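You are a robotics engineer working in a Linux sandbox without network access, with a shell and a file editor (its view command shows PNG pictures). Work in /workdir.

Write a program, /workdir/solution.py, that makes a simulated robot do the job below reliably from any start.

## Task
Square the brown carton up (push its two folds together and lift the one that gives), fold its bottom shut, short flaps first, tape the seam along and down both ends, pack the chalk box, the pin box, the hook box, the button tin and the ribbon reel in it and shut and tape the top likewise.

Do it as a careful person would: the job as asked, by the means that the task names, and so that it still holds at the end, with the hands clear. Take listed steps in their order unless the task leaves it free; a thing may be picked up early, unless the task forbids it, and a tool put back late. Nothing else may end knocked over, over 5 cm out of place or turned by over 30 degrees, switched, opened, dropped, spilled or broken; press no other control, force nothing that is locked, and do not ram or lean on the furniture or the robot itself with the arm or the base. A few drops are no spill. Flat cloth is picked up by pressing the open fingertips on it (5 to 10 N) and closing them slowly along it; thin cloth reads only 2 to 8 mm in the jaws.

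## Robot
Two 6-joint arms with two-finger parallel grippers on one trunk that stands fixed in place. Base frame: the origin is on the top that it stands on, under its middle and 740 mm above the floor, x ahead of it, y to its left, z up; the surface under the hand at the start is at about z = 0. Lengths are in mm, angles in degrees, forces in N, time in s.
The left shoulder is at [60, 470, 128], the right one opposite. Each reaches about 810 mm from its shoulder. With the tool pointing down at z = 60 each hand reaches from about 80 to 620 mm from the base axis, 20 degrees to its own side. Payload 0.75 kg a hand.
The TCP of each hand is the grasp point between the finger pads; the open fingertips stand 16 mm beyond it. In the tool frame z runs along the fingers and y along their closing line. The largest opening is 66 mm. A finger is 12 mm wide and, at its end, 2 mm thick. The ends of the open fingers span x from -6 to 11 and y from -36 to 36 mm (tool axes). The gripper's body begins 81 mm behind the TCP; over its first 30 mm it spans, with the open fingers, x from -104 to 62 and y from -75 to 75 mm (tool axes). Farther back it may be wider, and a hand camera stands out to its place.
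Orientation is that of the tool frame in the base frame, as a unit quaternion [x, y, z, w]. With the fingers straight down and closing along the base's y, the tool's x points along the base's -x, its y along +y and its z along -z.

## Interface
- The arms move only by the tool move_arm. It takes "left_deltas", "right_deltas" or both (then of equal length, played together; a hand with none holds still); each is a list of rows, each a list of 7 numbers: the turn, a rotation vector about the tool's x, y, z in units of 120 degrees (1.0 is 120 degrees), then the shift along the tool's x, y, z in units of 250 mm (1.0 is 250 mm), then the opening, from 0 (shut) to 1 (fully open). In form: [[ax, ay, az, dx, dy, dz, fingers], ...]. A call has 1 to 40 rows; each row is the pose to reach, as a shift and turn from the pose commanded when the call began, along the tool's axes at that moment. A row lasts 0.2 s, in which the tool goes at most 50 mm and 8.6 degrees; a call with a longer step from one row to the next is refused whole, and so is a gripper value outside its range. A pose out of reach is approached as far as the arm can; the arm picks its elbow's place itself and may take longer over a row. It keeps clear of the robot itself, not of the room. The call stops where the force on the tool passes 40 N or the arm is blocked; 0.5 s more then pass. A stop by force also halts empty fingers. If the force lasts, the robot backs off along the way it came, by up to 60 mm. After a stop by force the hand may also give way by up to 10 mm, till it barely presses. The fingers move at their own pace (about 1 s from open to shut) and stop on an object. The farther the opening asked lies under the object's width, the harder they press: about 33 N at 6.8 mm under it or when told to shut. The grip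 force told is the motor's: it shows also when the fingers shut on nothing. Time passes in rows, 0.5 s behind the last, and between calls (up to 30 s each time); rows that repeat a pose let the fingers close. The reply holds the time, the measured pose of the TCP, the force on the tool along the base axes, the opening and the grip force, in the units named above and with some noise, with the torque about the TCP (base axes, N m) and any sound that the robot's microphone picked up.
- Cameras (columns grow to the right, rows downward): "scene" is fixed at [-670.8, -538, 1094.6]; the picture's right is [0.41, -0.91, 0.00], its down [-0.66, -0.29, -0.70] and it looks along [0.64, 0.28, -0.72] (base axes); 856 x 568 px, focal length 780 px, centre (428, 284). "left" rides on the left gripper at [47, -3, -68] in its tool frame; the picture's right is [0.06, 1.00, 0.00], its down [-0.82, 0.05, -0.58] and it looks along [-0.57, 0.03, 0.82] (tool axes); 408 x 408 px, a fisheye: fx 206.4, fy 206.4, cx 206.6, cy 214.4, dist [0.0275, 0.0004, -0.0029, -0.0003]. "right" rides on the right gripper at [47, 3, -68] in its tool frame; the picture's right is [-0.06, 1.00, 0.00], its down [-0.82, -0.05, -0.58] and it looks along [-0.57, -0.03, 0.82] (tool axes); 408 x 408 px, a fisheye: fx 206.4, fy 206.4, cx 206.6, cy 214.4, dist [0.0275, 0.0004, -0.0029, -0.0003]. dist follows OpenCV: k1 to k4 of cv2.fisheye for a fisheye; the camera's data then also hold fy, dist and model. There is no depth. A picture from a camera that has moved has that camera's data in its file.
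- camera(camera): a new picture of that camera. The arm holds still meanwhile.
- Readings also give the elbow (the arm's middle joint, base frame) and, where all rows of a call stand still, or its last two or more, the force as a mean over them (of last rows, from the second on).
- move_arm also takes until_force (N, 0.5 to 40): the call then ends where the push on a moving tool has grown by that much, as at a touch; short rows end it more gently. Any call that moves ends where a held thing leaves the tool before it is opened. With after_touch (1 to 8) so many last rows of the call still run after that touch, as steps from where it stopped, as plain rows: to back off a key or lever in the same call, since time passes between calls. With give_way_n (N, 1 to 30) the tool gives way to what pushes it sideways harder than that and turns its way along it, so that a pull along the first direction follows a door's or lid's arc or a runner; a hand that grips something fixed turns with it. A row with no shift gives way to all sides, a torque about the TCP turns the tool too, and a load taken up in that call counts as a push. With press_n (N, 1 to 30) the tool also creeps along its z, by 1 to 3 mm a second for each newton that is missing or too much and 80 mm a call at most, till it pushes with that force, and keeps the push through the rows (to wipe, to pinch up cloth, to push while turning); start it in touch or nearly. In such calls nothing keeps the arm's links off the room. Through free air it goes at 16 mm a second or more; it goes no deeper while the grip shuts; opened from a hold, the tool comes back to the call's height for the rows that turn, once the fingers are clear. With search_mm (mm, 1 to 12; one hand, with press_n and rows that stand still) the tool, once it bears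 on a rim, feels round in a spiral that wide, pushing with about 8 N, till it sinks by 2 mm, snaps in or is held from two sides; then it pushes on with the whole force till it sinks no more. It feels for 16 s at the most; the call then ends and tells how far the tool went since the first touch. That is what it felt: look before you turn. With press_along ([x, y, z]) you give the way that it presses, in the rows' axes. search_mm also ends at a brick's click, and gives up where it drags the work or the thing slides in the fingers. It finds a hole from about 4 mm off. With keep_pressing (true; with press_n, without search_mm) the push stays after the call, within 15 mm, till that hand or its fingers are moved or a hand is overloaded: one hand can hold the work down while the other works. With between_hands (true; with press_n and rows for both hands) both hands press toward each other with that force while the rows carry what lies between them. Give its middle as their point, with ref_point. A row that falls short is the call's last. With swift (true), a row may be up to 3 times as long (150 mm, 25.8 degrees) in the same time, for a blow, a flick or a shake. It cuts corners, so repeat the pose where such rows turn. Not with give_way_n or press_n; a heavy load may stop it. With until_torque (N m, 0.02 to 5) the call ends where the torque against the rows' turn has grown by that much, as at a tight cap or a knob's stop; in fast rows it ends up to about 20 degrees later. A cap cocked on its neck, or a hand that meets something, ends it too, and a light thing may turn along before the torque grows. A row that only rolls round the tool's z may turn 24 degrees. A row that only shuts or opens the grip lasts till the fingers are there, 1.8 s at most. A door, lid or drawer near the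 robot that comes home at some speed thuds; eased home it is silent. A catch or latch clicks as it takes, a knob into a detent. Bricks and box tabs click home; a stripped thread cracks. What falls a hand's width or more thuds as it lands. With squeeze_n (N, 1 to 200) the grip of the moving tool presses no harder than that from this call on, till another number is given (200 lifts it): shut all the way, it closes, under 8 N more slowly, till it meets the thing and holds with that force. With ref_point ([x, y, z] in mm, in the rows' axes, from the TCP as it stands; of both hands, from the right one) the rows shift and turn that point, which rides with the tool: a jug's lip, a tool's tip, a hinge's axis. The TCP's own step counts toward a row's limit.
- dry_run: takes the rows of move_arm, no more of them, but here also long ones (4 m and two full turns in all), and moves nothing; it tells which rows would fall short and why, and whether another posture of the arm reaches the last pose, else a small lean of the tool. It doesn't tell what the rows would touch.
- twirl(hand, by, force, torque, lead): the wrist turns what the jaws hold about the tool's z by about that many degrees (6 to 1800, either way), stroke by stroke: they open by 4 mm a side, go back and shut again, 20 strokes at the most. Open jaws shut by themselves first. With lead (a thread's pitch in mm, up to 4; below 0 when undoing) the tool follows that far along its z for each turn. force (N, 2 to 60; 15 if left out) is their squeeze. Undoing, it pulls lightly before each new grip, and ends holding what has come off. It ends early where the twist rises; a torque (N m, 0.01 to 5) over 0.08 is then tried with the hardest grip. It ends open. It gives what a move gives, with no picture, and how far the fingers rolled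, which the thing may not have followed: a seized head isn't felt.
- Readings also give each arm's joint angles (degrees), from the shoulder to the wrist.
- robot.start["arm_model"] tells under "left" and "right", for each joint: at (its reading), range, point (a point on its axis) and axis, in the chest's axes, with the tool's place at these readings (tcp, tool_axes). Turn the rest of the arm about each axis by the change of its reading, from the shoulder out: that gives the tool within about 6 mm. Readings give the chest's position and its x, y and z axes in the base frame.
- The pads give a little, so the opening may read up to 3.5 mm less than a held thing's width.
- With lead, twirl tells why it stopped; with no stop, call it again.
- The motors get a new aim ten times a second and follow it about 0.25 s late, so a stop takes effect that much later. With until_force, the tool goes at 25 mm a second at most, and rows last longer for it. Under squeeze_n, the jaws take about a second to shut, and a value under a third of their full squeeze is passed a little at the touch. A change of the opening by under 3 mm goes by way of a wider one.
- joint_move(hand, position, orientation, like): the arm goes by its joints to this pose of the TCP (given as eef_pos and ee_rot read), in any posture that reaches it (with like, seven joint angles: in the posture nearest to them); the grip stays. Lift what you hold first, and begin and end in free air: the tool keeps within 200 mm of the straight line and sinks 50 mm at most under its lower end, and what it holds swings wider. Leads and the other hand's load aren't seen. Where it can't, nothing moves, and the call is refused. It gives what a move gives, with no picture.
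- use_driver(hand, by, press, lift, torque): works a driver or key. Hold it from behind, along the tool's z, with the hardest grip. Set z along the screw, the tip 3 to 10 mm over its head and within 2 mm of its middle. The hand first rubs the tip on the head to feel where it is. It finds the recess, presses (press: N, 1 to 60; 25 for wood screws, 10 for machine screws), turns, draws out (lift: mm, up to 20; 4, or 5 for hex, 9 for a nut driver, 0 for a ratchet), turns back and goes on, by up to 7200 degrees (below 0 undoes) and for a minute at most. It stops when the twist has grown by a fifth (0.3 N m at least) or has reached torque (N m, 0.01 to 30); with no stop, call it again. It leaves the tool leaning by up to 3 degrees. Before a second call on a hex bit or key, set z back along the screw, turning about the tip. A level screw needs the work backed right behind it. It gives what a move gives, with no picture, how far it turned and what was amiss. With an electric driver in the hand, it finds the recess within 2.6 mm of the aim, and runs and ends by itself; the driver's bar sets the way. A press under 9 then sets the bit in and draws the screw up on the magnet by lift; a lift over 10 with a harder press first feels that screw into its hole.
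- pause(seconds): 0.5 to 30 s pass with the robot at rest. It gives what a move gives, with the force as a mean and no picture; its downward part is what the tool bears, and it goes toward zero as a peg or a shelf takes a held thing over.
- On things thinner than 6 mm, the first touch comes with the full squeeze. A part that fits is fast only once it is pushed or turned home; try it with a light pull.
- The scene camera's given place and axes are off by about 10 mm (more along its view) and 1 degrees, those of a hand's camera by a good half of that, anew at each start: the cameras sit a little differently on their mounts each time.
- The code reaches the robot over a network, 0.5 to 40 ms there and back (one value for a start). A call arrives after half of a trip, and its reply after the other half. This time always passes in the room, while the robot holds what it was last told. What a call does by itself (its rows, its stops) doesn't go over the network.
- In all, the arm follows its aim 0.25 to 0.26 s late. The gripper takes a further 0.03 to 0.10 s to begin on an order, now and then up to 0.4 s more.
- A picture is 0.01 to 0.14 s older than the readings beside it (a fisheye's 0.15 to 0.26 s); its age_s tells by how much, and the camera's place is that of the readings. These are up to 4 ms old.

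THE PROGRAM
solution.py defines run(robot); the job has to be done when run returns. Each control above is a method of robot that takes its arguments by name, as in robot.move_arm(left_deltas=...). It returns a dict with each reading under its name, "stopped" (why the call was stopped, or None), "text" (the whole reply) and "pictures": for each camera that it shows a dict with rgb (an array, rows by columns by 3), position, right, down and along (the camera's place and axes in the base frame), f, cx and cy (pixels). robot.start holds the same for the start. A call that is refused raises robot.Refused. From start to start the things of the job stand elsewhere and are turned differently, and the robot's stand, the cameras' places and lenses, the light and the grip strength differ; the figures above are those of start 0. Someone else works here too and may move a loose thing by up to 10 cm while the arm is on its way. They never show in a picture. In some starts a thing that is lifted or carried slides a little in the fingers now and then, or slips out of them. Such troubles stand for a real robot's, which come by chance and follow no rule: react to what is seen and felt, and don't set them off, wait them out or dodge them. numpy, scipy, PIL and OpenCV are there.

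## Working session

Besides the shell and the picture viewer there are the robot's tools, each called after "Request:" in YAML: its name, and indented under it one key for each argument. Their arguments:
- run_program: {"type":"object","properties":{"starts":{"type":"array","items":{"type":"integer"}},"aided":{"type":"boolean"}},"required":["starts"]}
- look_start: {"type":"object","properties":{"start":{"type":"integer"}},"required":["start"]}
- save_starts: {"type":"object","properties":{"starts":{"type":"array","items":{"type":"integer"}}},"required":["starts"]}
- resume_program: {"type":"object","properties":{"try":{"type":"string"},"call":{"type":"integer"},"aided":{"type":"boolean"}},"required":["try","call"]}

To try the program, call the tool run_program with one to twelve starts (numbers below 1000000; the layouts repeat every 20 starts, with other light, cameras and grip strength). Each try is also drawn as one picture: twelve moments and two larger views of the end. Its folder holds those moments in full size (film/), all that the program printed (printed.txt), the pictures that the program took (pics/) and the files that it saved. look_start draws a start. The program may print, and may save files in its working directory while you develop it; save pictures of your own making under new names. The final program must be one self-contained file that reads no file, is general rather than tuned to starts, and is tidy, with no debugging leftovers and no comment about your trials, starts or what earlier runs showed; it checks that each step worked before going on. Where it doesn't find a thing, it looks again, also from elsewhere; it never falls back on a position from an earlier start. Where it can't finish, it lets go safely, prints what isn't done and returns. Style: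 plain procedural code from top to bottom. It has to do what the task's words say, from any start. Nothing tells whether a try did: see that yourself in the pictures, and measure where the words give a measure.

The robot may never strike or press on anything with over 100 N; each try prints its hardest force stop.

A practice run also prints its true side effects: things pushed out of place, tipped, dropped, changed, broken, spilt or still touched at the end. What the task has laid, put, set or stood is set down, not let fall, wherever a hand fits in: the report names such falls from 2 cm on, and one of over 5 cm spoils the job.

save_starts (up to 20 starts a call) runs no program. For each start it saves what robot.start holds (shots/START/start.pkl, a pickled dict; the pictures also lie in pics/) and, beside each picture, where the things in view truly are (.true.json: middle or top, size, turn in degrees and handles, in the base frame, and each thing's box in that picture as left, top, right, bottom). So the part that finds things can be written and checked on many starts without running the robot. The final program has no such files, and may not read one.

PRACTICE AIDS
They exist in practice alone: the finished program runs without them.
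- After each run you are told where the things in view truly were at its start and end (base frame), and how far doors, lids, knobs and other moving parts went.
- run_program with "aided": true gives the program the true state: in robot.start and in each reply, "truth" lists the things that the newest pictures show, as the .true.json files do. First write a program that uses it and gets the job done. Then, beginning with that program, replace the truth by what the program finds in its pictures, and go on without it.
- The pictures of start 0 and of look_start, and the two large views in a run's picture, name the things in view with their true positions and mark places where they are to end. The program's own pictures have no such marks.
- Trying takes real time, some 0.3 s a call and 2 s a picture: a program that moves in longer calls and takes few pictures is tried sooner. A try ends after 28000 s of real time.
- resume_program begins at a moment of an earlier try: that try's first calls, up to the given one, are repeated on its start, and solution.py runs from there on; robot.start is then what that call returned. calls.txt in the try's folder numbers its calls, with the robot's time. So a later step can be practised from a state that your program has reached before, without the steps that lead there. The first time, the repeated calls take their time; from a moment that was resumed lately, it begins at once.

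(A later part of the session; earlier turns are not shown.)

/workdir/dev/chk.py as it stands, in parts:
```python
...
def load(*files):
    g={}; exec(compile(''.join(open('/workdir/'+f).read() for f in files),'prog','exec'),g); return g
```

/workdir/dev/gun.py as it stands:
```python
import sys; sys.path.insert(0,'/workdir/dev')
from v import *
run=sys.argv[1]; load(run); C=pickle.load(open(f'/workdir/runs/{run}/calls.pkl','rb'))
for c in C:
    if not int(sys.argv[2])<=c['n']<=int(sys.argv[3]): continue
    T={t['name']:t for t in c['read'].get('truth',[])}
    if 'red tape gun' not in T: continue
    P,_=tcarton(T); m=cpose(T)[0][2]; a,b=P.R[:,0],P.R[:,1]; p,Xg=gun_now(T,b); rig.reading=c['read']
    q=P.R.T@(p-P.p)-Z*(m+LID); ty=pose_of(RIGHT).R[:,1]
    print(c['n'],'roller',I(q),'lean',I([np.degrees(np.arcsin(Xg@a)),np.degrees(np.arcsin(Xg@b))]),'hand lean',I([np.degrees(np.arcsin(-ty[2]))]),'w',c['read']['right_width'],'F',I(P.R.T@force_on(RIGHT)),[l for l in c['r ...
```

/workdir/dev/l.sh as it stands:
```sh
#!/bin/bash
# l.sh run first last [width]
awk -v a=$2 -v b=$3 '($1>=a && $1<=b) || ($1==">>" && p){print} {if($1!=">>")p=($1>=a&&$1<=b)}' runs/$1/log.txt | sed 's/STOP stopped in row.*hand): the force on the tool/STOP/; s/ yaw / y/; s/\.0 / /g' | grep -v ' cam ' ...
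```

```bash
cd /workdir && export OMP_NUM_THREADS=1; dev/l.sh 062_start33 249 295 175 | grep -v -E 'take_gun|drag|see_gun'| sed 's/ lB=.*rB=9.//; s/ v 0,0,-100//'; python3 dev/gun.py 062_start33 284 295;  dev/l.sh 062_start22 265 274 175| sed 's/ lB=.*rB=9.//; s/ v 0,0,-100//'; python3 dev/gun.py 062_start22 265 290
```

```text
249 hold_long_flaps t440 l 108,16,272 e -1,1,-6 F 0,3,-2 w50 | in 200,-16,161 y-166 bB=90 fB=52  
250 hold_long_flaps t441 l 112,2,249 e 0,0,-2 F 0,0,2 w50 | in 200,-16,161 y-166 bB=90 fB=52  
251 hold_long_flaps t442 l 112,2,248 e 0,0,-3 F 1,2,0 w50 | in 200,-16,161 y-166 bB=90 fB=52  
252 hold_long_flaps t445 l 119,-34,187 e -2,1,18 F -4,6,22 w51 | in 200,-16,161 y-166 bB=90 fB=90  
253 hold_long_flaps t447 r 241,-211,240 e 0,2,-12 F 0,0,-2 w66 | in 200,-20,161 y-166 bB=89 fB=90  
>> 249-254 hold_long_flaps t447 in 200,-20,161 y-166 bB=89 fB=90
255 see_carton t451 r 205,-159,395 e 1,1,-5 F -1,-2,-3 w66 | in 201,-20,161 y-166 bB=89 fB=90  
>>   256 see carton err 3,6,-1 m0.66 pics 1 val -2,88,91,92,92 true 0 90 89 92 91
>>   258 see tape gun err 1,2,0 m0.84 pics 1 val  true 
>>   272 see tape gun err 1,0,1 m0.88 pics 1 val  true 
>>   281 grip m0.76 val 0,1 roller 144,35,115 err 1,3,0 roller err 0,3,0
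282 tape_seam t495 r 90,-676,291 e -2,-1,-8 F 1,-1,-6 w22 | in 201,-21,161 y-166 bB=85 fB=86  
283 tape_seam t503 r 258,-275,457 e 8,0,-9 F 1,0,-1 w22 | in 201,-20,161 y-166 bB=84 fB=85  
284 tape_seam t505 r 211,-242,489 e 8,1,-8 F 1,1,-1 w22 | in 201,-20,161 y-166 bB=83 fB=85  
285 tape_seam t508 r 349,22,294 e 3,0,-19 F -4,-5,-6 w22 | in 201,-20,161 y-166 bB=83 fB=84  
286 tape_seam t509 r 348,24,302 e 3,1,-10 F -2,-2,-6 w22 | in 201,-20,161 y-166 bB=83 fB=84  
>>   287 grip m0.68 val 1,2 roller 141,34,115 err 3,3,1 roller err 0,3,2
288 tape_seam t519 r 233,-16,349 e 28,-5,6 F 10,5,3 w26 | in 184,-31,161 y-171 bB=83 fB=84 lB=91 rB=89  heard: rip
289 tape_seam t519 r 232,-17,349 e 27,-6,6 F 9,5,4 w26 | in 182,-32,161 y-171 bB=83 fB=84 lB=91 rB=89  
290 tape_seam t524 l 174,48,221 e 0,-1,22 F 0,-1,1 w30 | c 169,-33,121 y9 bB=53 fB=76 lB=91 lW=92 rB=89  
291 tape_seam t525 l 175,50,197 e 1,0,-1 F 1,0,1 w30 | c 169,-33,121 y9 bB=53 fB=76 lB=91 lW=92 rB=89  
292 tape_seam t527 l 176,44,186 e 1,-5,24 F -4,7,20 w30 | c 170,-40,121 y9 bB=53 fB=79 fT=-5 lB=91 lW=92 rB=89  
293 tape_seam t535 r -1,-67,305 e 26,2,6 F 9,-1,1 w23 | in -6,-208,161 y111 bB=53 fB=56 lB=91 rB=88  heard: snap
>>   294 grip m0.17 val -3,-2 roller 144,29,108 err 8,35,2 roller err 53,140,-11
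295 see_grip t537 r -2,-69,306 e 25,0,-8 F 10,-4,-6 w24 | in -6,-209,161 y110 bB=53 fB=54 lB=91 rB=88  
284 roller   5.4 -225.8 139.9 lean  27.7  -1.1 hand lean  27.8 w 21.8 F   1.2   0.8  -1.4 []
285 roller 149.8  -3.2 -63.6 lean  10.5  -1.0 hand lean  10.5 w 21.8 F  -5.1  -3.5  -5.8 []
286 roller 152.8  -0.3 -55.4 lean  11.4  -0.5 hand lean  11.0 w 21.8 F  -2.1  -1.4  -5.5 []
288 roller 119.4  10.4   4.0 lean  32.8   2.0 hand lean  19.4 w 26.0 F  10.9   3.5   2.9 ['heard: rip']
289 roller 120.4  14.5   4.2 lean  32.8   3.0 hand lean  19.0 w 26.0 F  10.1   3.4   3.9 []
290 roller 120.0  12.1   2.7 lean  30.1   1.9 hand lean  17.1 w 26.0 F   7.7   2.6   4.6 []
291 roller 120.8  13.2   3.6 lean  30.7   2.4 hand lean  17.1 w 26.0 F   7.4   2.4   4.0 []
292 roller 119.2  16.2   2.5 lean  30.1   1.3 hand lean  16.8 w 26.0 F   6.0   1.5   4.6 []
293 roller  -6.5 117.7   7.7 lean  51.3  19.8 hand lean  53.0 w 23.2 F   4.4   8.4   0.8 ['heard: snap']
295 roller  -6.1 114.7   8.9 lean  51.4  19.6 hand lean  52.8 w 23.6 F   6.9   7.8  -6.4 []
265 tape_seam t459 r 357,22,287 e 7,-1,-22 F -3,-4,-6 w22 | c 205,-20,121 y15 bB=83 fB=85  
266 tape_seam t460 r 355,25,295 e 4,2,-14 F 1,0,-5 w22 | c 205,-20,121 y15 bB=83 fB=85  
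>>   267 grip m0.67 val 10,3 roller 120,33,136 err 3,0,5 roller err 2,1,6
268 tape_seam t469 r 262,-16,359 e 32,-8,16 F 11,5,7 w24 | in 188,-28,161 y-169 bB=83 fB=85  heard: rip
269 tape_seam t470 r 240,-19,355 e 29,-6,13 F 10,6,7 w26 | in 181,-32,161 y-170 bB=83 fB=85  
270 tape_seam t475 l 180,45,220 e 1,-2,22 F 1,0,2 w30 | c 168,-34,121 y10 bB=53 fB=73  
271 tape_seam t476 l 182,47,200 e 2,0,1 F 0,0,2 w30 | c 168,-34,121 y10 bB=53 fB=73  
272 tape_seam t478 l 184,42,185 e 4,-5,23 F 0,5,19 w30 | c 168,-37,121 y10 bB=53 fB=88  
273 tape_seam t486 r -20,-77,303 e -1,-2,3 F 1,0,-1 w22 | c 168,-37,121 y10 bB=46 fB=90  heard: snap
>>   274 grip m0.63 val 12,5 roller 123,21,142 err 2,-3,4 roller err 2,-3,4
265 roller 157.1  21.8 -72.7 lean  10.9   7.4 hand lean  10.7 w 21.7 F  -4.2  -3.4  -6.0 []
266 roller 155.5  30.7 -64.0 lean  10.8   8.8 hand lean  11.1 w 21.7 F   0.9  -0.8  -5.4 []
268 roller 118.5   8.6   2.8 lean  24.9   3.7 hand lean  18.2 w 23.7 F  11.8   3.0   7.3 ['heard: rip']
269 roller 117.8  16.1   4.4 lean  29.7   4.1 hand lean  19.3 w 25.8 F  11.2   3.6   7.0 []
270 roller 121.7  17.4   2.6 lean  27.8   3.7 hand lean  17.1 w 25.9 F   7.2   1.2   4.2 []
271 roller 121.7  17.4   2.6 lean  27.8   3.7 hand lean  17.1 w 25.9 F   7.0   0.7   5.7 []
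272 roller 121.6  18.7   1.3 lean  27.6   3.3 hand lean  16.9 w 25.9 F   7.2  -0.3   4.8 []
273 roller -48.8  16.3   9.0 lean  60.1   7.9 hand lean  56.9 w 22.2 F   0.9  -0.5  -0.6 ['heard: snap']
275 roller -57.6  13.6   9.8 lean  61.2   8.2 hand lean  57.8 w 22.1 F   1.7  -2.1  -1.7 []
276 roller -55.0  19.2   8.6 lean  63.3   9.2 hand lean  60.2 w 22.2 F  -0.5  -0.1   7.2 []
278 roller -64.9  12.5  10.3 lean  61.9   8.0 hand lean  57.5 w 22.4 F   2.2  -1.5  -2.3 []
279 roller -61.5  17.9  10.2 lean  64.0   9.1 hand lean  60.3 w 22.4 F   0.0  -0.4   5.8 []
281 roller -63.3  16.1   9.4 lean  62.9   8.6 hand lean  58.7 w 22.7 F   1.0  -0.3   0.0 []
283 roller -73.6  11.6   9.3 lean  61.4   8.0 hand lean  57.6 w 22.2 F   2.5  -2.5  -2.4 []
284 roller -69.9  16.3  10.2 lean  64.0   9.1 hand lean  60.3 w 22.6 F  -2.0  -0.5   6.8 []
286 roller -80.5  10.2  10.3 lean  62.0   8.0 hand lean  57.5 w 22.2 F   1.0  -3.3  -3.0 []
287 roller -78.2  14.3   9.5 lean  64.0   8.6 hand lean  60.0 w 22.6 F  -0.7  -1.1   6.1 []
289 roller -13.4  31.2  11.7 lean  69.9  10.7 hand lean  64.2 w 23.8 F  -1.6   1.8  11.2 []
290 roller  -5.0  31.5  10.6 lean  67.6  10.1 hand lean  59.1 w 26.2 F  -1.9   0.5   8.5 []
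```

```bash
cd /workdir && export OMP_NUM_THREADS=1; for s in 27 35; do n=$(grep -m1 'tape_seam t' runs/062_start$s/log.txt | cut -d' ' -f1); dev/l.sh 062_start$s $((n+4)) $((n+10)) 175 | sed 's/ lB=.*rB=9.//; s/ v 0,0,-100//'; python3 dev/gun.py 062_start$s $((n+4)) $((n+26)); done
```

```text
246 tape_seam t428 r 348,28,295 e 2,4,-17 F 4,4,-3 w22 | c 205,-16,121 y17 bB=89 fB=90  
>>   247 grip m0.79 val 1,1 roller 140,35,116 err 2,-7,4 roller err 1,-6,4
248 tape_seam t438 r 211,-18,368 e 3,-3,25 F 3,2,14 w22 | in 202,-17,161 y-164 bB=90 fB=90  heard: rip, rip, rip, rip
249 tape_seam t438 r 211,-18,368 e 3,-3,25 F 2,1,14 w22 | in 202,-17,161 y-164 bB=90 fB=90  
250 tape_seam t443 l 176,45,202 e 2,-1,3 F 0,0,1 w30 | c 205,-18,121 y17 bB=90 fB=90  
251 tape_seam t444 l 176,46,196 e 2,0,-3 F 1,-1,2 w30 | c 205,-18,121 y17 bB=90 fB=90  
252 tape_seam t446 l 176,41,185 e 2,-5,23 F -1,3,20 w30 | c 207,-24,121 y17 bB=90 fB=90 fT=-7  
246 roller 149.3   3.7 -64.5 lean  10.1  -0.9 hand lean  10.3 w 21.6 F   4.7   2.7  -3.0 []
248 roller  27.1   6.4   9.2 lean  17.0   2.0 hand lean  15.6 w 21.6 F   3.2   1.1  14.0 ['heard: rip, rip, rip, rip']
249 roller  26.2   6.6   9.2 lean  17.0   2.0 hand lean  15.6 w 21.6 F   2.8   0.6  13.7 []
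250 roller  22.6   7.4   8.7 lean  16.2   1.0 hand lean  14.7 w 21.6 F   2.1   1.1  13.5 []
251 roller  22.6   7.4   8.7 lean  16.2   1.0 hand lean  14.7 w 21.6 F   1.7   1.2  13.0 []
252 roller  19.3  10.7   8.3 lean  15.1   0.1 hand lean  14.3 w 21.6 F   1.8  -1.2  13.0 []
253 roller -93.6  10.3  10.1 lean  60.7  -1.6 hand lean  57.0 w 22.0 F   0.8  -0.0  -0.5 ['heard: rip, rip, rip, rip, rip']
255 roller -104.1   8.6   9.1 lean  61.3  -1.5 hand lean  58.0 w 22.0 F   0.7  -1.8  -2.6 []
256 roller -98.8  15.3   9.9 lean  64.5  -0.4 hand lean  60.8 w 22.0 F  -1.2  -1.0   5.6 ['heard: rip']
258 roller -110.3  10.7   9.8 lean  62.1  -1.0 hand lean  57.9 w 22.2 F   0.8  -0.1  -2.3 []
259 roller -108.0  16.7  10.0 lean  65.1   0.2 hand lean  60.9 w 22.2 F  -2.1  -0.2   5.9 []
261 roller -130.9  11.6  -9.4 lean  56.2  -0.8 hand lean  55.7 w 21.7 F   0.8  -2.3  -5.3 []
262 roller -130.8  11.1 -25.1 lean  56.0  -0.7 hand lean  55.6 w 21.7 F   0.1  -0.6  -2.9 []
264 roller -125.4  22.7 -74.3 lean  46.0   1.8 hand lean  52.0 w 23.0 F  -7.0  -1.5  -1.8 []
265 roller -126.0  22.4 -77.1 lean  42.8   1.3 hand lean  48.7 w 23.0 F  -8.3  -0.1  -3.8 []
266 roller -131.5  25.0 -75.9 lean  38.4   1.4 hand lean  44.5 w 23.0 F  -9.5  -0.7  -1.9 []
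267 roller -136.2  24.7 -73.5 lean  34.0   1.1 hand lean  40.0 w 23.0 F -11.1  -1.6  -1.5 []
268 roller -142.7  24.4 -70.1 lean  28.8   1.0 hand lean  35.3 w 23.0 F -11.6   0.1   0.0 []
258 tape_seam t447 r 343,21,305 e 0,2,-8 F -2,-2,-7 w22 | c 204,-19,121 y16 bB=89 fB=90  
>>   259 grip m0.84 val 2,-1 roller 138,35,120 err 1,-3,-1 roller err -1,-4,-1
260 tape_seam t457 r 209,-23,368 e 3,-2,23 F 2,3,12 w22 | in 203,-20,161 y-165 bB=90 fB=90  heard: rip, rip, rip, rip
261 tape_seam t458 r 209,-23,368 e 3,-2,23 F 2,2,13 w22 | in 203,-20,161 y-165 bB=90 fB=90  
262 tape_seam t462 l 171,41,197 e -2,-1,-1 F 0,0,1 w30 | c 206,-25,121 y16 bB=90 fB=90 fT=-3  
263 tape_seam t463 l 172,42,196 e 0,0,-2 F -1,2,0 w30 | c 206,-25,121 y16 bB=90 fB=90 fT=-3  
264 tape_seam t465 l 174,37,185 e 2,-5,23 F -1,2,20 w30 | c 207,-30,121 y16 bB=90 fB=90 fT=-7  
258 roller 147.7   5.6 -51.3 lean  11.5   0.2 hand lean  11.3 w 21.7 F  -2.4  -1.0  -6.8 []
260 roller  17.7  12.0   9.7 lean  15.0   4.8 hand lean  14.7 w 21.7 F   3.0   2.4  11.8 ['heard: rip, rip, rip, rip']
261 roller  17.7  12.0   9.7 lean  15.0   4.8 hand lean  14.7 w 21.7 F   2.4   1.7  12.7 []
262 roller  16.9  12.9   9.3 lean  15.2   3.0 hand lean  14.5 w 21.7 F   2.0   2.2  11.1 []
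263 roller  16.8  12.9   9.3 lean  15.2   3.0 hand lean  14.5 w 21.7 F   1.5  -0.2  11.9 []
264 roller  18.2  13.6   8.5 lean  15.4   1.6 hand lean  14.3 w 21.7 F   1.6   0.5   9.4 []
265 roller -95.0  10.6   9.9 lean  60.1   0.2 hand lean  57.4 w 22.0 F   0.2   1.0  -0.3 ['heard: rip, rip, rip, rip, rip']
267 roller -106.5   8.8   9.8 lean  60.7   0.3 hand lean  58.1 w 22.0 F   2.0  -2.4  -3.0 []
268 roller -103.1  13.8   8.5 lean  63.2   1.2 hand lean  60.8 w 22.1 F  -1.2  -0.4   5.0 ['heard: rip']
270 roller -127.2   7.2  -6.3 lean  56.2   0.2 hand lean  56.2 w 21.7 F   2.3  -1.4  -6.6 []
271 roller -127.6   8.9 -21.0 lean  56.0   0.3 hand lean  55.5 w 21.7 F   0.2  -0.8  -2.3 []
273 roller -125.8  18.5 -71.5 lean  45.8   2.2 hand lean  52.6 w 23.3 F  -6.6  -0.0  -2.5 []
274 roller -127.3  16.0 -76.8 lean  42.1   0.9 hand lean  49.2 w 23.3 F  -7.2   0.3  -4.6 []
275 roller -130.4  16.2 -73.6 lean  38.6   0.7 hand lean  44.8 w 23.3 F  -8.9  -0.6  -3.7 []
276 roller -135.8  19.7 -71.8 lean  33.9   1.1 hand lean  40.6 w 23.3 F  -8.9  -0.2  -1.3 []
277 roller -139.2  18.8 -69.1 lean  29.5   0.7 hand lean  35.9 w 23.3 F  -9.7  -0.2  -1.2 []
278 roller -143.4  18.4 -66.3 lean  25.0   0.6 hand lean  31.5 w 23.3 F  -8.9  -0.3   0.6 []
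279 roller -145.6  19.8 -60.9 lean  20.6   1.0 hand lean  27.4 w 23.3 F  -9.6  -0.2   1.2 []
280 roller -144.3   2.3 -61.4 lean  28.7   0.9 hand lean  31.1 w 21.9 F   0.1   3.4  -3.8 []
```

```bash
cd /workdir && export OMP_NUM_THREADS=1; for s in 27 31 35 38; do grep -E 'tape_seam t|put_gun t' runs/062_start$s/log.txt | grep -E 'heard' | sed 's/ tape_seam.*heard/ /' | tr '\n' ';'; echo; done; python3 - <<'E'
import pickle,cv2,numpy as np
ims=[]
for s in (27,31,35,38):
    E=pickle.load(open(f'runs/062_start{s}/pics.pkl','rb'))
    e=[e for e in E if 'scenetape_seam' in e['label']][0]
    t=e['truth']['brown carton inside']; p=e['pic']; d=np.array([205,-20,110.])-p['position']
    u,v=p['cx']+p['f']*(d@p['right'])/(d@p['along']),p['cy']+p['f']*(d@p['down'])/(d@p['along'])
    im=cv2.getRectSubPix(p['rgb'][:,:,::-1].copy(),(240,240),(u,v)); ims.append(cv2.resize(im,(480,480),interpolation=cv2.INTER_CUBIC))
    e=[e for e in E if e['cam']=='right'][-1]; ims.append(cv2.resize(e['pic']['rgb'][:300,54:354,::-1],(480,480),interpolation=cv2.INTER_CUBIC))
cv2.imwrite('/tmp/a.png',np.vstack([np.hstack(ims[0::2]),np.hstack(ims[1::2])]))
E
```

```text
248 : rip, rip, rip, rip;253 : rip, rip, rip, rip, rip;256 : rip;273 : snap;
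251 : rip, rip, rip, rip;256 : rip, rip, rip, rip;259 : rip;275 : snap;
260 : rip, rip, rip, rip;265 : rip, rip, rip, rip, rip;268 : rip;282 : snap;
242 : rip, rip, rip, rip;247 : rip, rip, rip, rip, rip;249 : rip;262 : snap;
```

View /tmp/a.png

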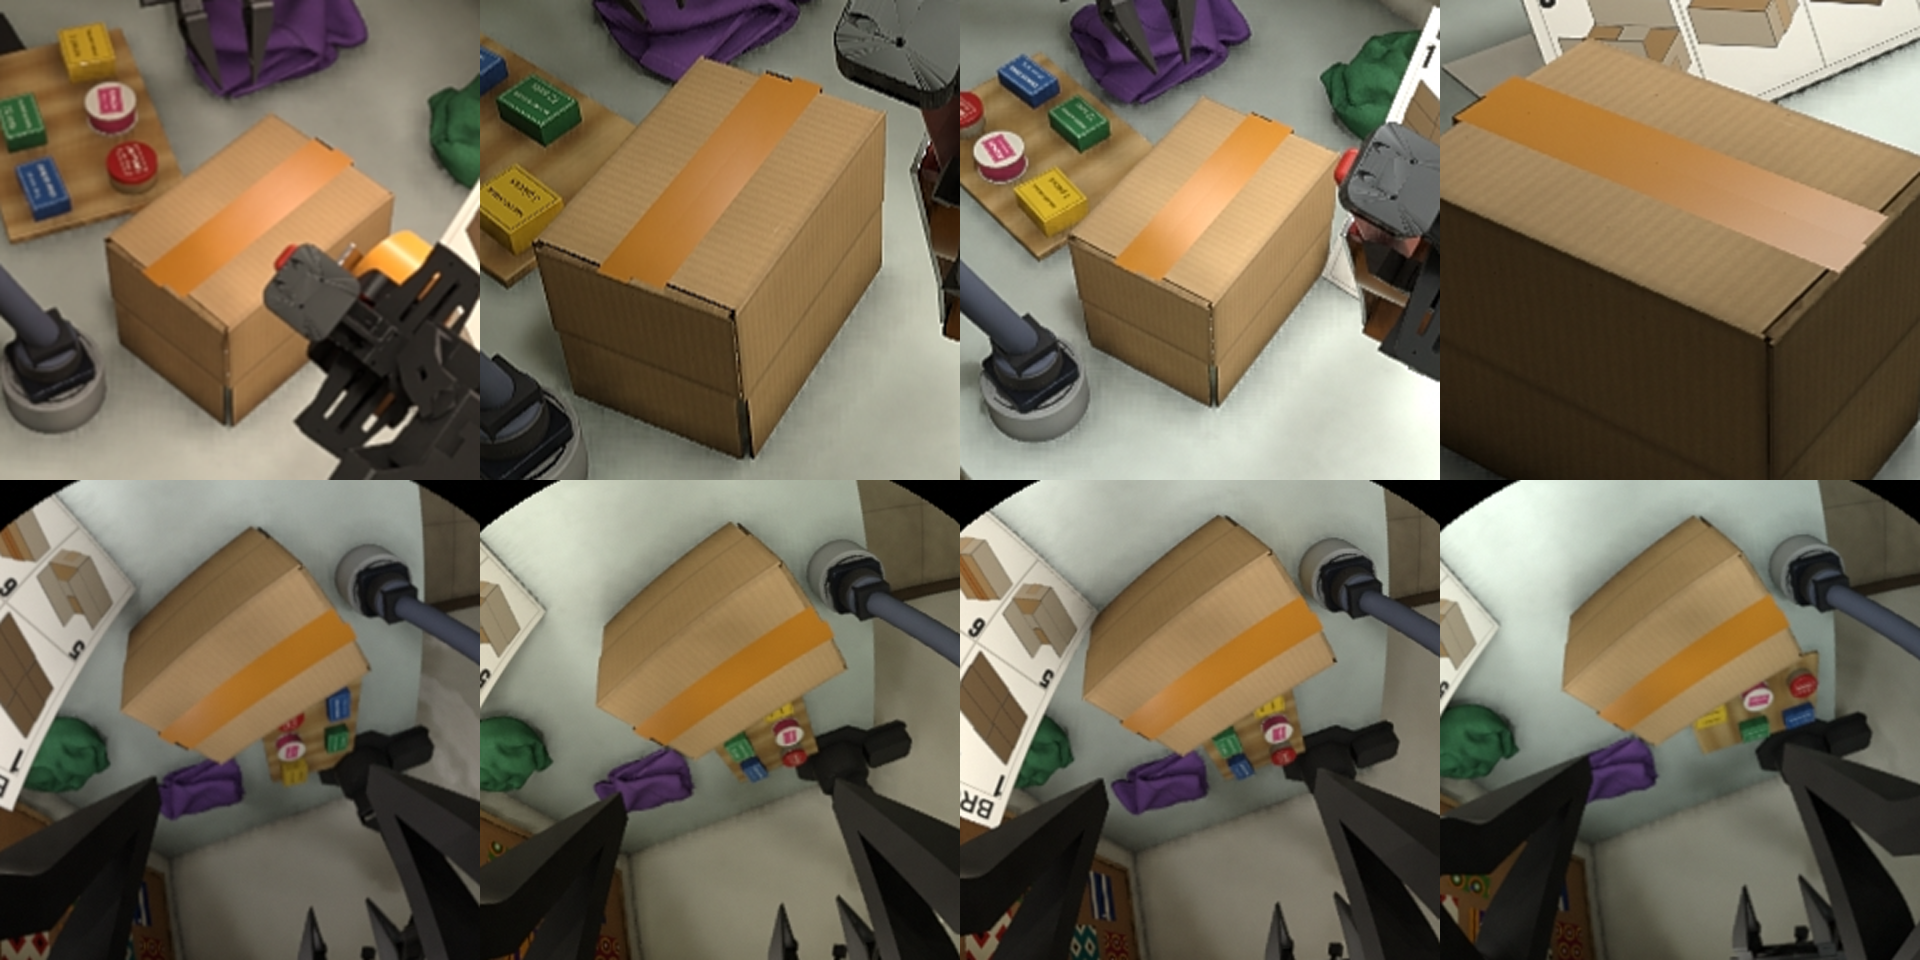

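```bash
cd /workdir && ls runs/041_start11 runs/040_start11 runs/041_start11/pics | head -80; grep -n -i -E "rip|snap" runs/041_start11/printed.txt runs/040_start11/printed.txt | cut -c1-160 | head -50
```

```text
runs/040_start11:
calls.txt
film
film.png
l0.png
l1.png
l2.png
log.pkl
ml.pkl
pics
printed.txt
r0.png
s1.png
s2.png
s3.png
solution.py

runs/041_start11:
calls.txt
film
film.png
log.pkl
ml.pkl
pics
printed.txt
s0.png
s1.png
s2.png
s3.png
s4.png
s5.png
solution.py

runs/041_start11/pics:
163_scene.json
163_scene.png
166_right.json
166_right.png
175_scene.json
175_scene.png
183_scene.json
183_scene.png
199_scene.json
199_scene.png
209_scene.json
209_scene.png
213_scene.json
213_scene.png
216_scene.json
216_scene.png
218_scene.json
218_scene.png
220_scene.json
220_scene.png
runs/041_start11/printed.txt:5:  note: heard: rip
runs/041_start11/printed.txt:10:  note: heard: rip
runs/041_start11/printed.txt:12:  note: heard: rip
runs/041_start11/printed.txt:14:  note: heard: rip
runs/041_start11/printed.txt:16:  note: heard: rip
runs/041_start11/printed.txt:18:  note: heard: rip
runs/041_start11/printed.txt:20:  note: heard: rip, rip
runs/041_start11/printed.txt:32:  note: heard: snap
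runs/040_start11/printed.txt:5:  note: heard: rip
runs/040_start11/printed.txt:8:  note: heard: rip
runs/040_start11/printed.txt:12:  note: heard: rip
runs/040_start11/printed.txt:15:  note: heard: rip
runs/040_start11/printed.txt:19:  note: heard: rip, rip
runs/040_start11/printed.txt:21:  note: heard: rip, rip
runs/040_start11/printed.txt:23:  note: heard: rip
runs/040_start11/printed.txt:28:  note: heard: snap
runs/040_start11/printed.txt:30:  note: heard: rip, snap
runs/040_start11/printed.txt:34:  note: heard: rip, snap
```

```bash
cd /workdir && python3 - <<'E'
import cv2,numpy as np,json
ims=[]
for n in (199,209,213,216,218,220):
    im=cv2.imread(f'runs/041_start11/pics/{n}_scene.png'); p=json.load(open(f'runs/041_start11/pics/{n}_scene.json'))
    d=np.array([100,-55,170.])-p['position']; u,v=p['cx']+p['f']*(d@p['right'])/(d@p['along']),p['cy']+p['f']*(d@p['down'])/(d@p['along'])
    ims.append(cv2.resize(cv2.getRectSubPix(im,(200,200),(u,v)),(600,600),interpolation=cv2.INTER_CUBIC))
cv2.imwrite('/tmp/a.png',np.vstack([np.hstack(ims[:3]),np.hstack(ims[3:])]))
E
```

```text
(no output)
```

View /tmp/a.png

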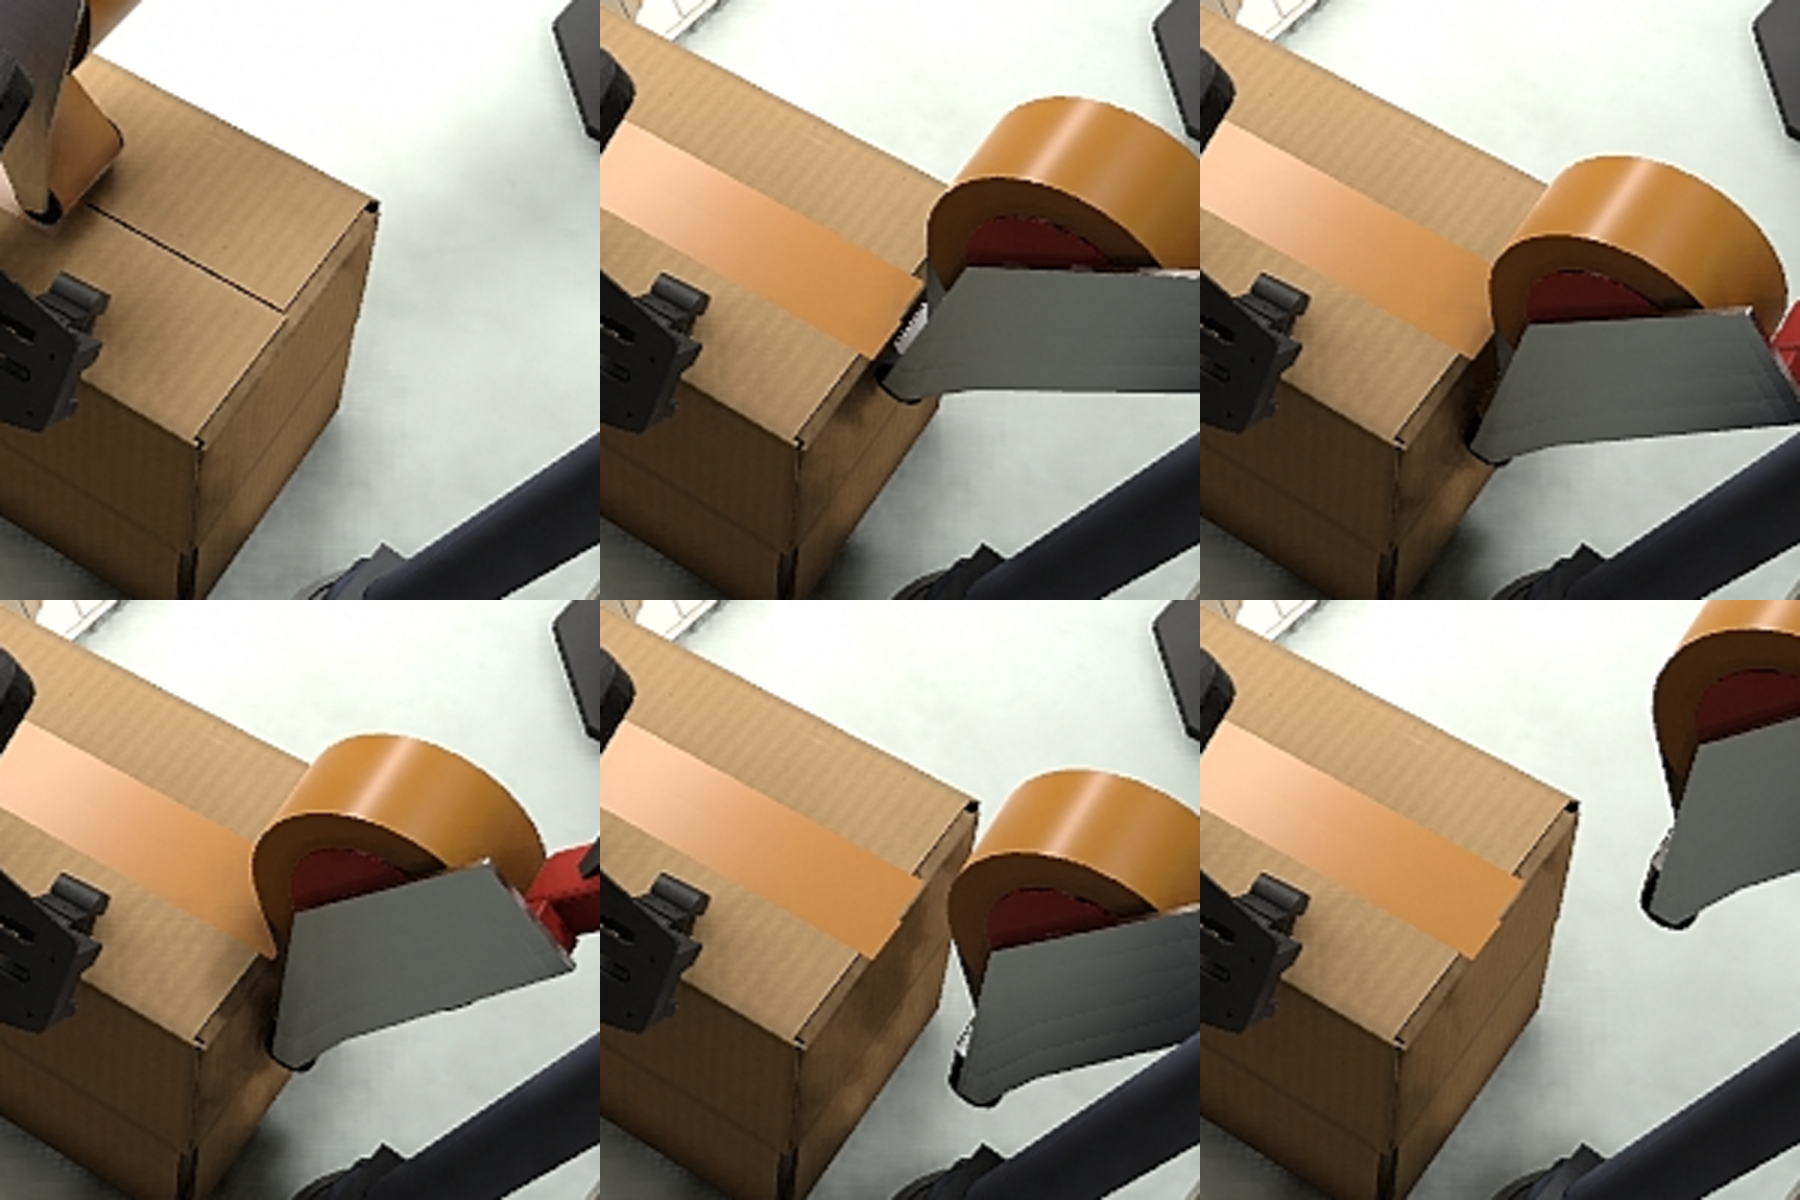

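```bash
cd /workdir && ls runs/040_start11/pics | grep png | tr '\n' ' '; grep -E "^\(|note" runs/040_start11/printed.txt | cut -c1-130; python3 - <<'E'
import cv2,numpy as np,json,glob,pickle
ims=[]
for f in sorted(glob.glob('runs/040_start11/pics/*_scene.png'))[-3:]:
    im=cv2.imread(f); p=json.load(open(f[:-3]+'json'))
    d=np.array([100,-55,170.])-p['position']; u,v=p['cx']+p['f']*(d@p['right'])/(d@p['along']),p['cy']+p['f']*(d@p['down'])/(d@p['along'])
    ims.append(cv2.resize(cv2.getRectSubPix(im,(200,200),(u,v)),(500,500),interpolation=cv2.INTER_CUBIC))
E=pickle.load(open(f'runs/062_start27/pics.pkl','rb'))
for e in E:
    if e['n'] in (247,254,263): ims.append(cv2.resize(e['pic']['rgb'][:,:,::-1],(500,500),interpolation=cv2.INTER_CUBIC))
cv2.imwrite('/tmp/a.png',np.vstack([np.hstack(ims[:3]),np.hstack(ims[3:])]))
E
```

```text
163_scene.png 166_right.png 174_scene.png 182_scene.png 184_left.png 185_right.png 195_left.png 213_scene.png 214_left.png 220_scene.png 223_scene.png   note: right hand out of reach, approached as far as the arm can: row 9 (row 9: the arm is stretched; short by 24.0 mm and 1.0 de
(140, -50, 5) F [ 2.  1. -5.] [139.2  -2.3 116.1   5.   -2.2]  c [209 -50 121] yaw 4 v [-0.0, 0.0, -1.0] bB=88 fB=90 fT=-3 lB=90 r
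  note: heard: rip
(100, -50, 5) F [ 7.  5. -2.] [125.4  -6.5 123.7   9.3  -1.3]  c [209 -50 121] yaw 4 v [0.0, 0.0, -1.0] bB=88 fB=90 fT=-3 lB=90 rB
(80, -50, 5) F [10.  3. -1.] [127.6  -8.1 123.1  14.7  -1.1]  c [209 -50 121] yaw 4 v [-0.0, 0.0, -1.0] bB=88 fB=90 fT=-3 lB=90 rB
  note: heard: rip
(85, -25, 5) F [ 2. -3. -8.] [124.6  -8.5 157.1  14.7  -0.5]  c [208 -50 122] yaw 4 v [0.0, 0.0, -1.0] bB=88 fB=90 fT=-3 lB=90 rB=
(90, -5, 5) F [-2. -4. -7.] [118.2  -6.1 177.5  13.4  -0.4]  c [209 -50 121] yaw 4 v [-0.0, 0.0, -1.0] bB=88 fB=90 fT=-3 lB=90 rB=
(95, 3, 8) F [ 4.  1. -2.] [116.5  -5.7 177.8  13.8  -1.6]  c [209 -50 121] yaw 4 v [-0.0, 0.0, -1.0] bB=88 fB=90 fT=-3 lB=90 rB=9
  note: heard: rip
(80, -10, 10) F [8. 3. 1.] [120.4  -7.  171.6  18.8  -0.7]  c [209 -50 121] yaw 4 v [-0.0, 0.0, -1.0] bB=88 fB=90 fT=-3 lB=90 rB=9
(40, -15, 10) F [9. 4. 2.] [108.7  -6.4 175.1  25.3  -0.5]  c [202 -57 121] yaw 0 v [-0.0, 0.0, -1.0] bB=88 fB=90 lB=90 rB=91 rW=9
  note: heard: rip
(0, -15, 10) F [2. 3. 7.] [ 42.2  -2.3 179.6  23.1  -1. ]  c [200 -58 121] yaw -1 v [-0.0, 0.0, -1.0] bB=89 fB=90 lB=90 rB=91 rW=9
  note: heard: rip, rip
(-50, -15, 22) F [1. 3. 4.] [-16.7   2.7 180.3  34.    0.2]  c [200 -57 121] yaw -2 v [-0.0, 0.0, -1.0] bB=89 fB=90 lB=90 lW=91 rB
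  note: heard: rip, rip
(-100, -15, 32) F [0. 0. 1.] [-87.3   2.7 180.5  39.1   1.1]  c [200 -57 121] yaw -2 v [-0.0, 0.0, -1.0] bB=89 fB=90 lB=90 lW=91 r
  note: heard: rip
(-125, -15, 36) F [ 1. -1.  0.] [-107.6    4.3  181.6   44.3    2.1]  c [200 -57 121] yaw -2 v [-0.0, 0.0, -1.0] bB=89 fB=90 lB=90
(-140, -12, 38) F [ 1. -3. -6.] [-151.5   -4.7  158.7   37.8   -0. ]  c [200 -57 121] yaw -2 v [-0.0, -0.0, -1.0] bB=89 fB=90 lB=9
(-125, -8, 40) F [-1.  2. -3.] [-142.7   -3.2  162.4   39.1   -0. ]  c [200 -57 121] yaw -2 v [-0.0, -0.0, -1.0] bB=89 fB=90 lB=90
(-100, -12, 42) F [-6.  3. -2.] [-135.6   -0.7  147.6   38.2   -0. ]  c [200 -57 122] yaw -2 v [-0.0, -0.0, -1.0] bB=89 fB=90 lB=9
  note: heard: snap
(-80, -22, 42) F [-9.  3.  2.] [-135.9   -5.1  140.    34.3   -1.6]  c [200 -58 121] yaw -1 v [-0.0, -0.0, -1.0] bB=89 fB=90 lB=90
  note: heard: rip, snap
(-72, -35, 42) F [-11.   3.  11.] [-135.1   -7.9  140.    34.2   -2.8]  c [200 -58 121] yaw -1 v [-0.0, -0.0, -1.0] bB=89 fB=90 lB
(-72, -50, 42) F [-14.   4.  20.] [-134.4   -6.9  139.8   34.6   -2.8]  c [201 -58 121] yaw -1 v [-0.0, -0.0, -1.0] bB=89 fB=90 lB
(-72, -50, 36) F [-13.  -2.  17.] [-134.5   -5.8  141.4   30.4   -2. ]  c [201 -57 121] yaw -1 v [-0.0, 0.0, -1.0] bB=89 fB=90 lB=
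  note: heard: rip, snap
(-72, -50, 30) F [-10.  -1.  17.] [-136.7   -2.7  142.7   22.3   -0.9]  c [201 -54 121] yaw -1 v [-0.0, 0.0, -1.0] bB=89 fB=90 lB=
(-72, -50, 24) F [-8. -1. 17.] [-138.6   -2.3  146.1   14.7   -1.1]  c [201 -54 121] yaw -1 v [-0.0, -0.0, -1.0] bB=89 fB=90 lB=90
(-72, -50, 18) F [-7. -1. 11.] [-142.    -5.1  149.7    7.3   -1.8]  c [201 -54 121] yaw -1 v [-0.0, -0.0, -1.0] bB=89 fB=90 lB=90
(-72, -50, 12) F [-8. -0. 10.] [-142.6   -7.   152.6    1.1   -2.6]  c [201 -56 121] yaw -1 v [-0.0, -0.0, -1.0] bB=89 fB=90 lB=90
(-120, -50, 12) F [-2.  0. 12.] [-142.1   -4.6  148.7    9.3   -1.3]  c [201 -56 121] yaw -1 v [-0.0, 0.0, -1.0] bB=89 fB=90 lB=90
(-170, -50, 12) F [ 0.  0. -3.] [-180.2   -6.9  129.1   11.9   -1.5]  c [201 -56 121] yaw -1 v [-0.0, -0.0, -1.0] bB=89 fB=90 lB=9
```

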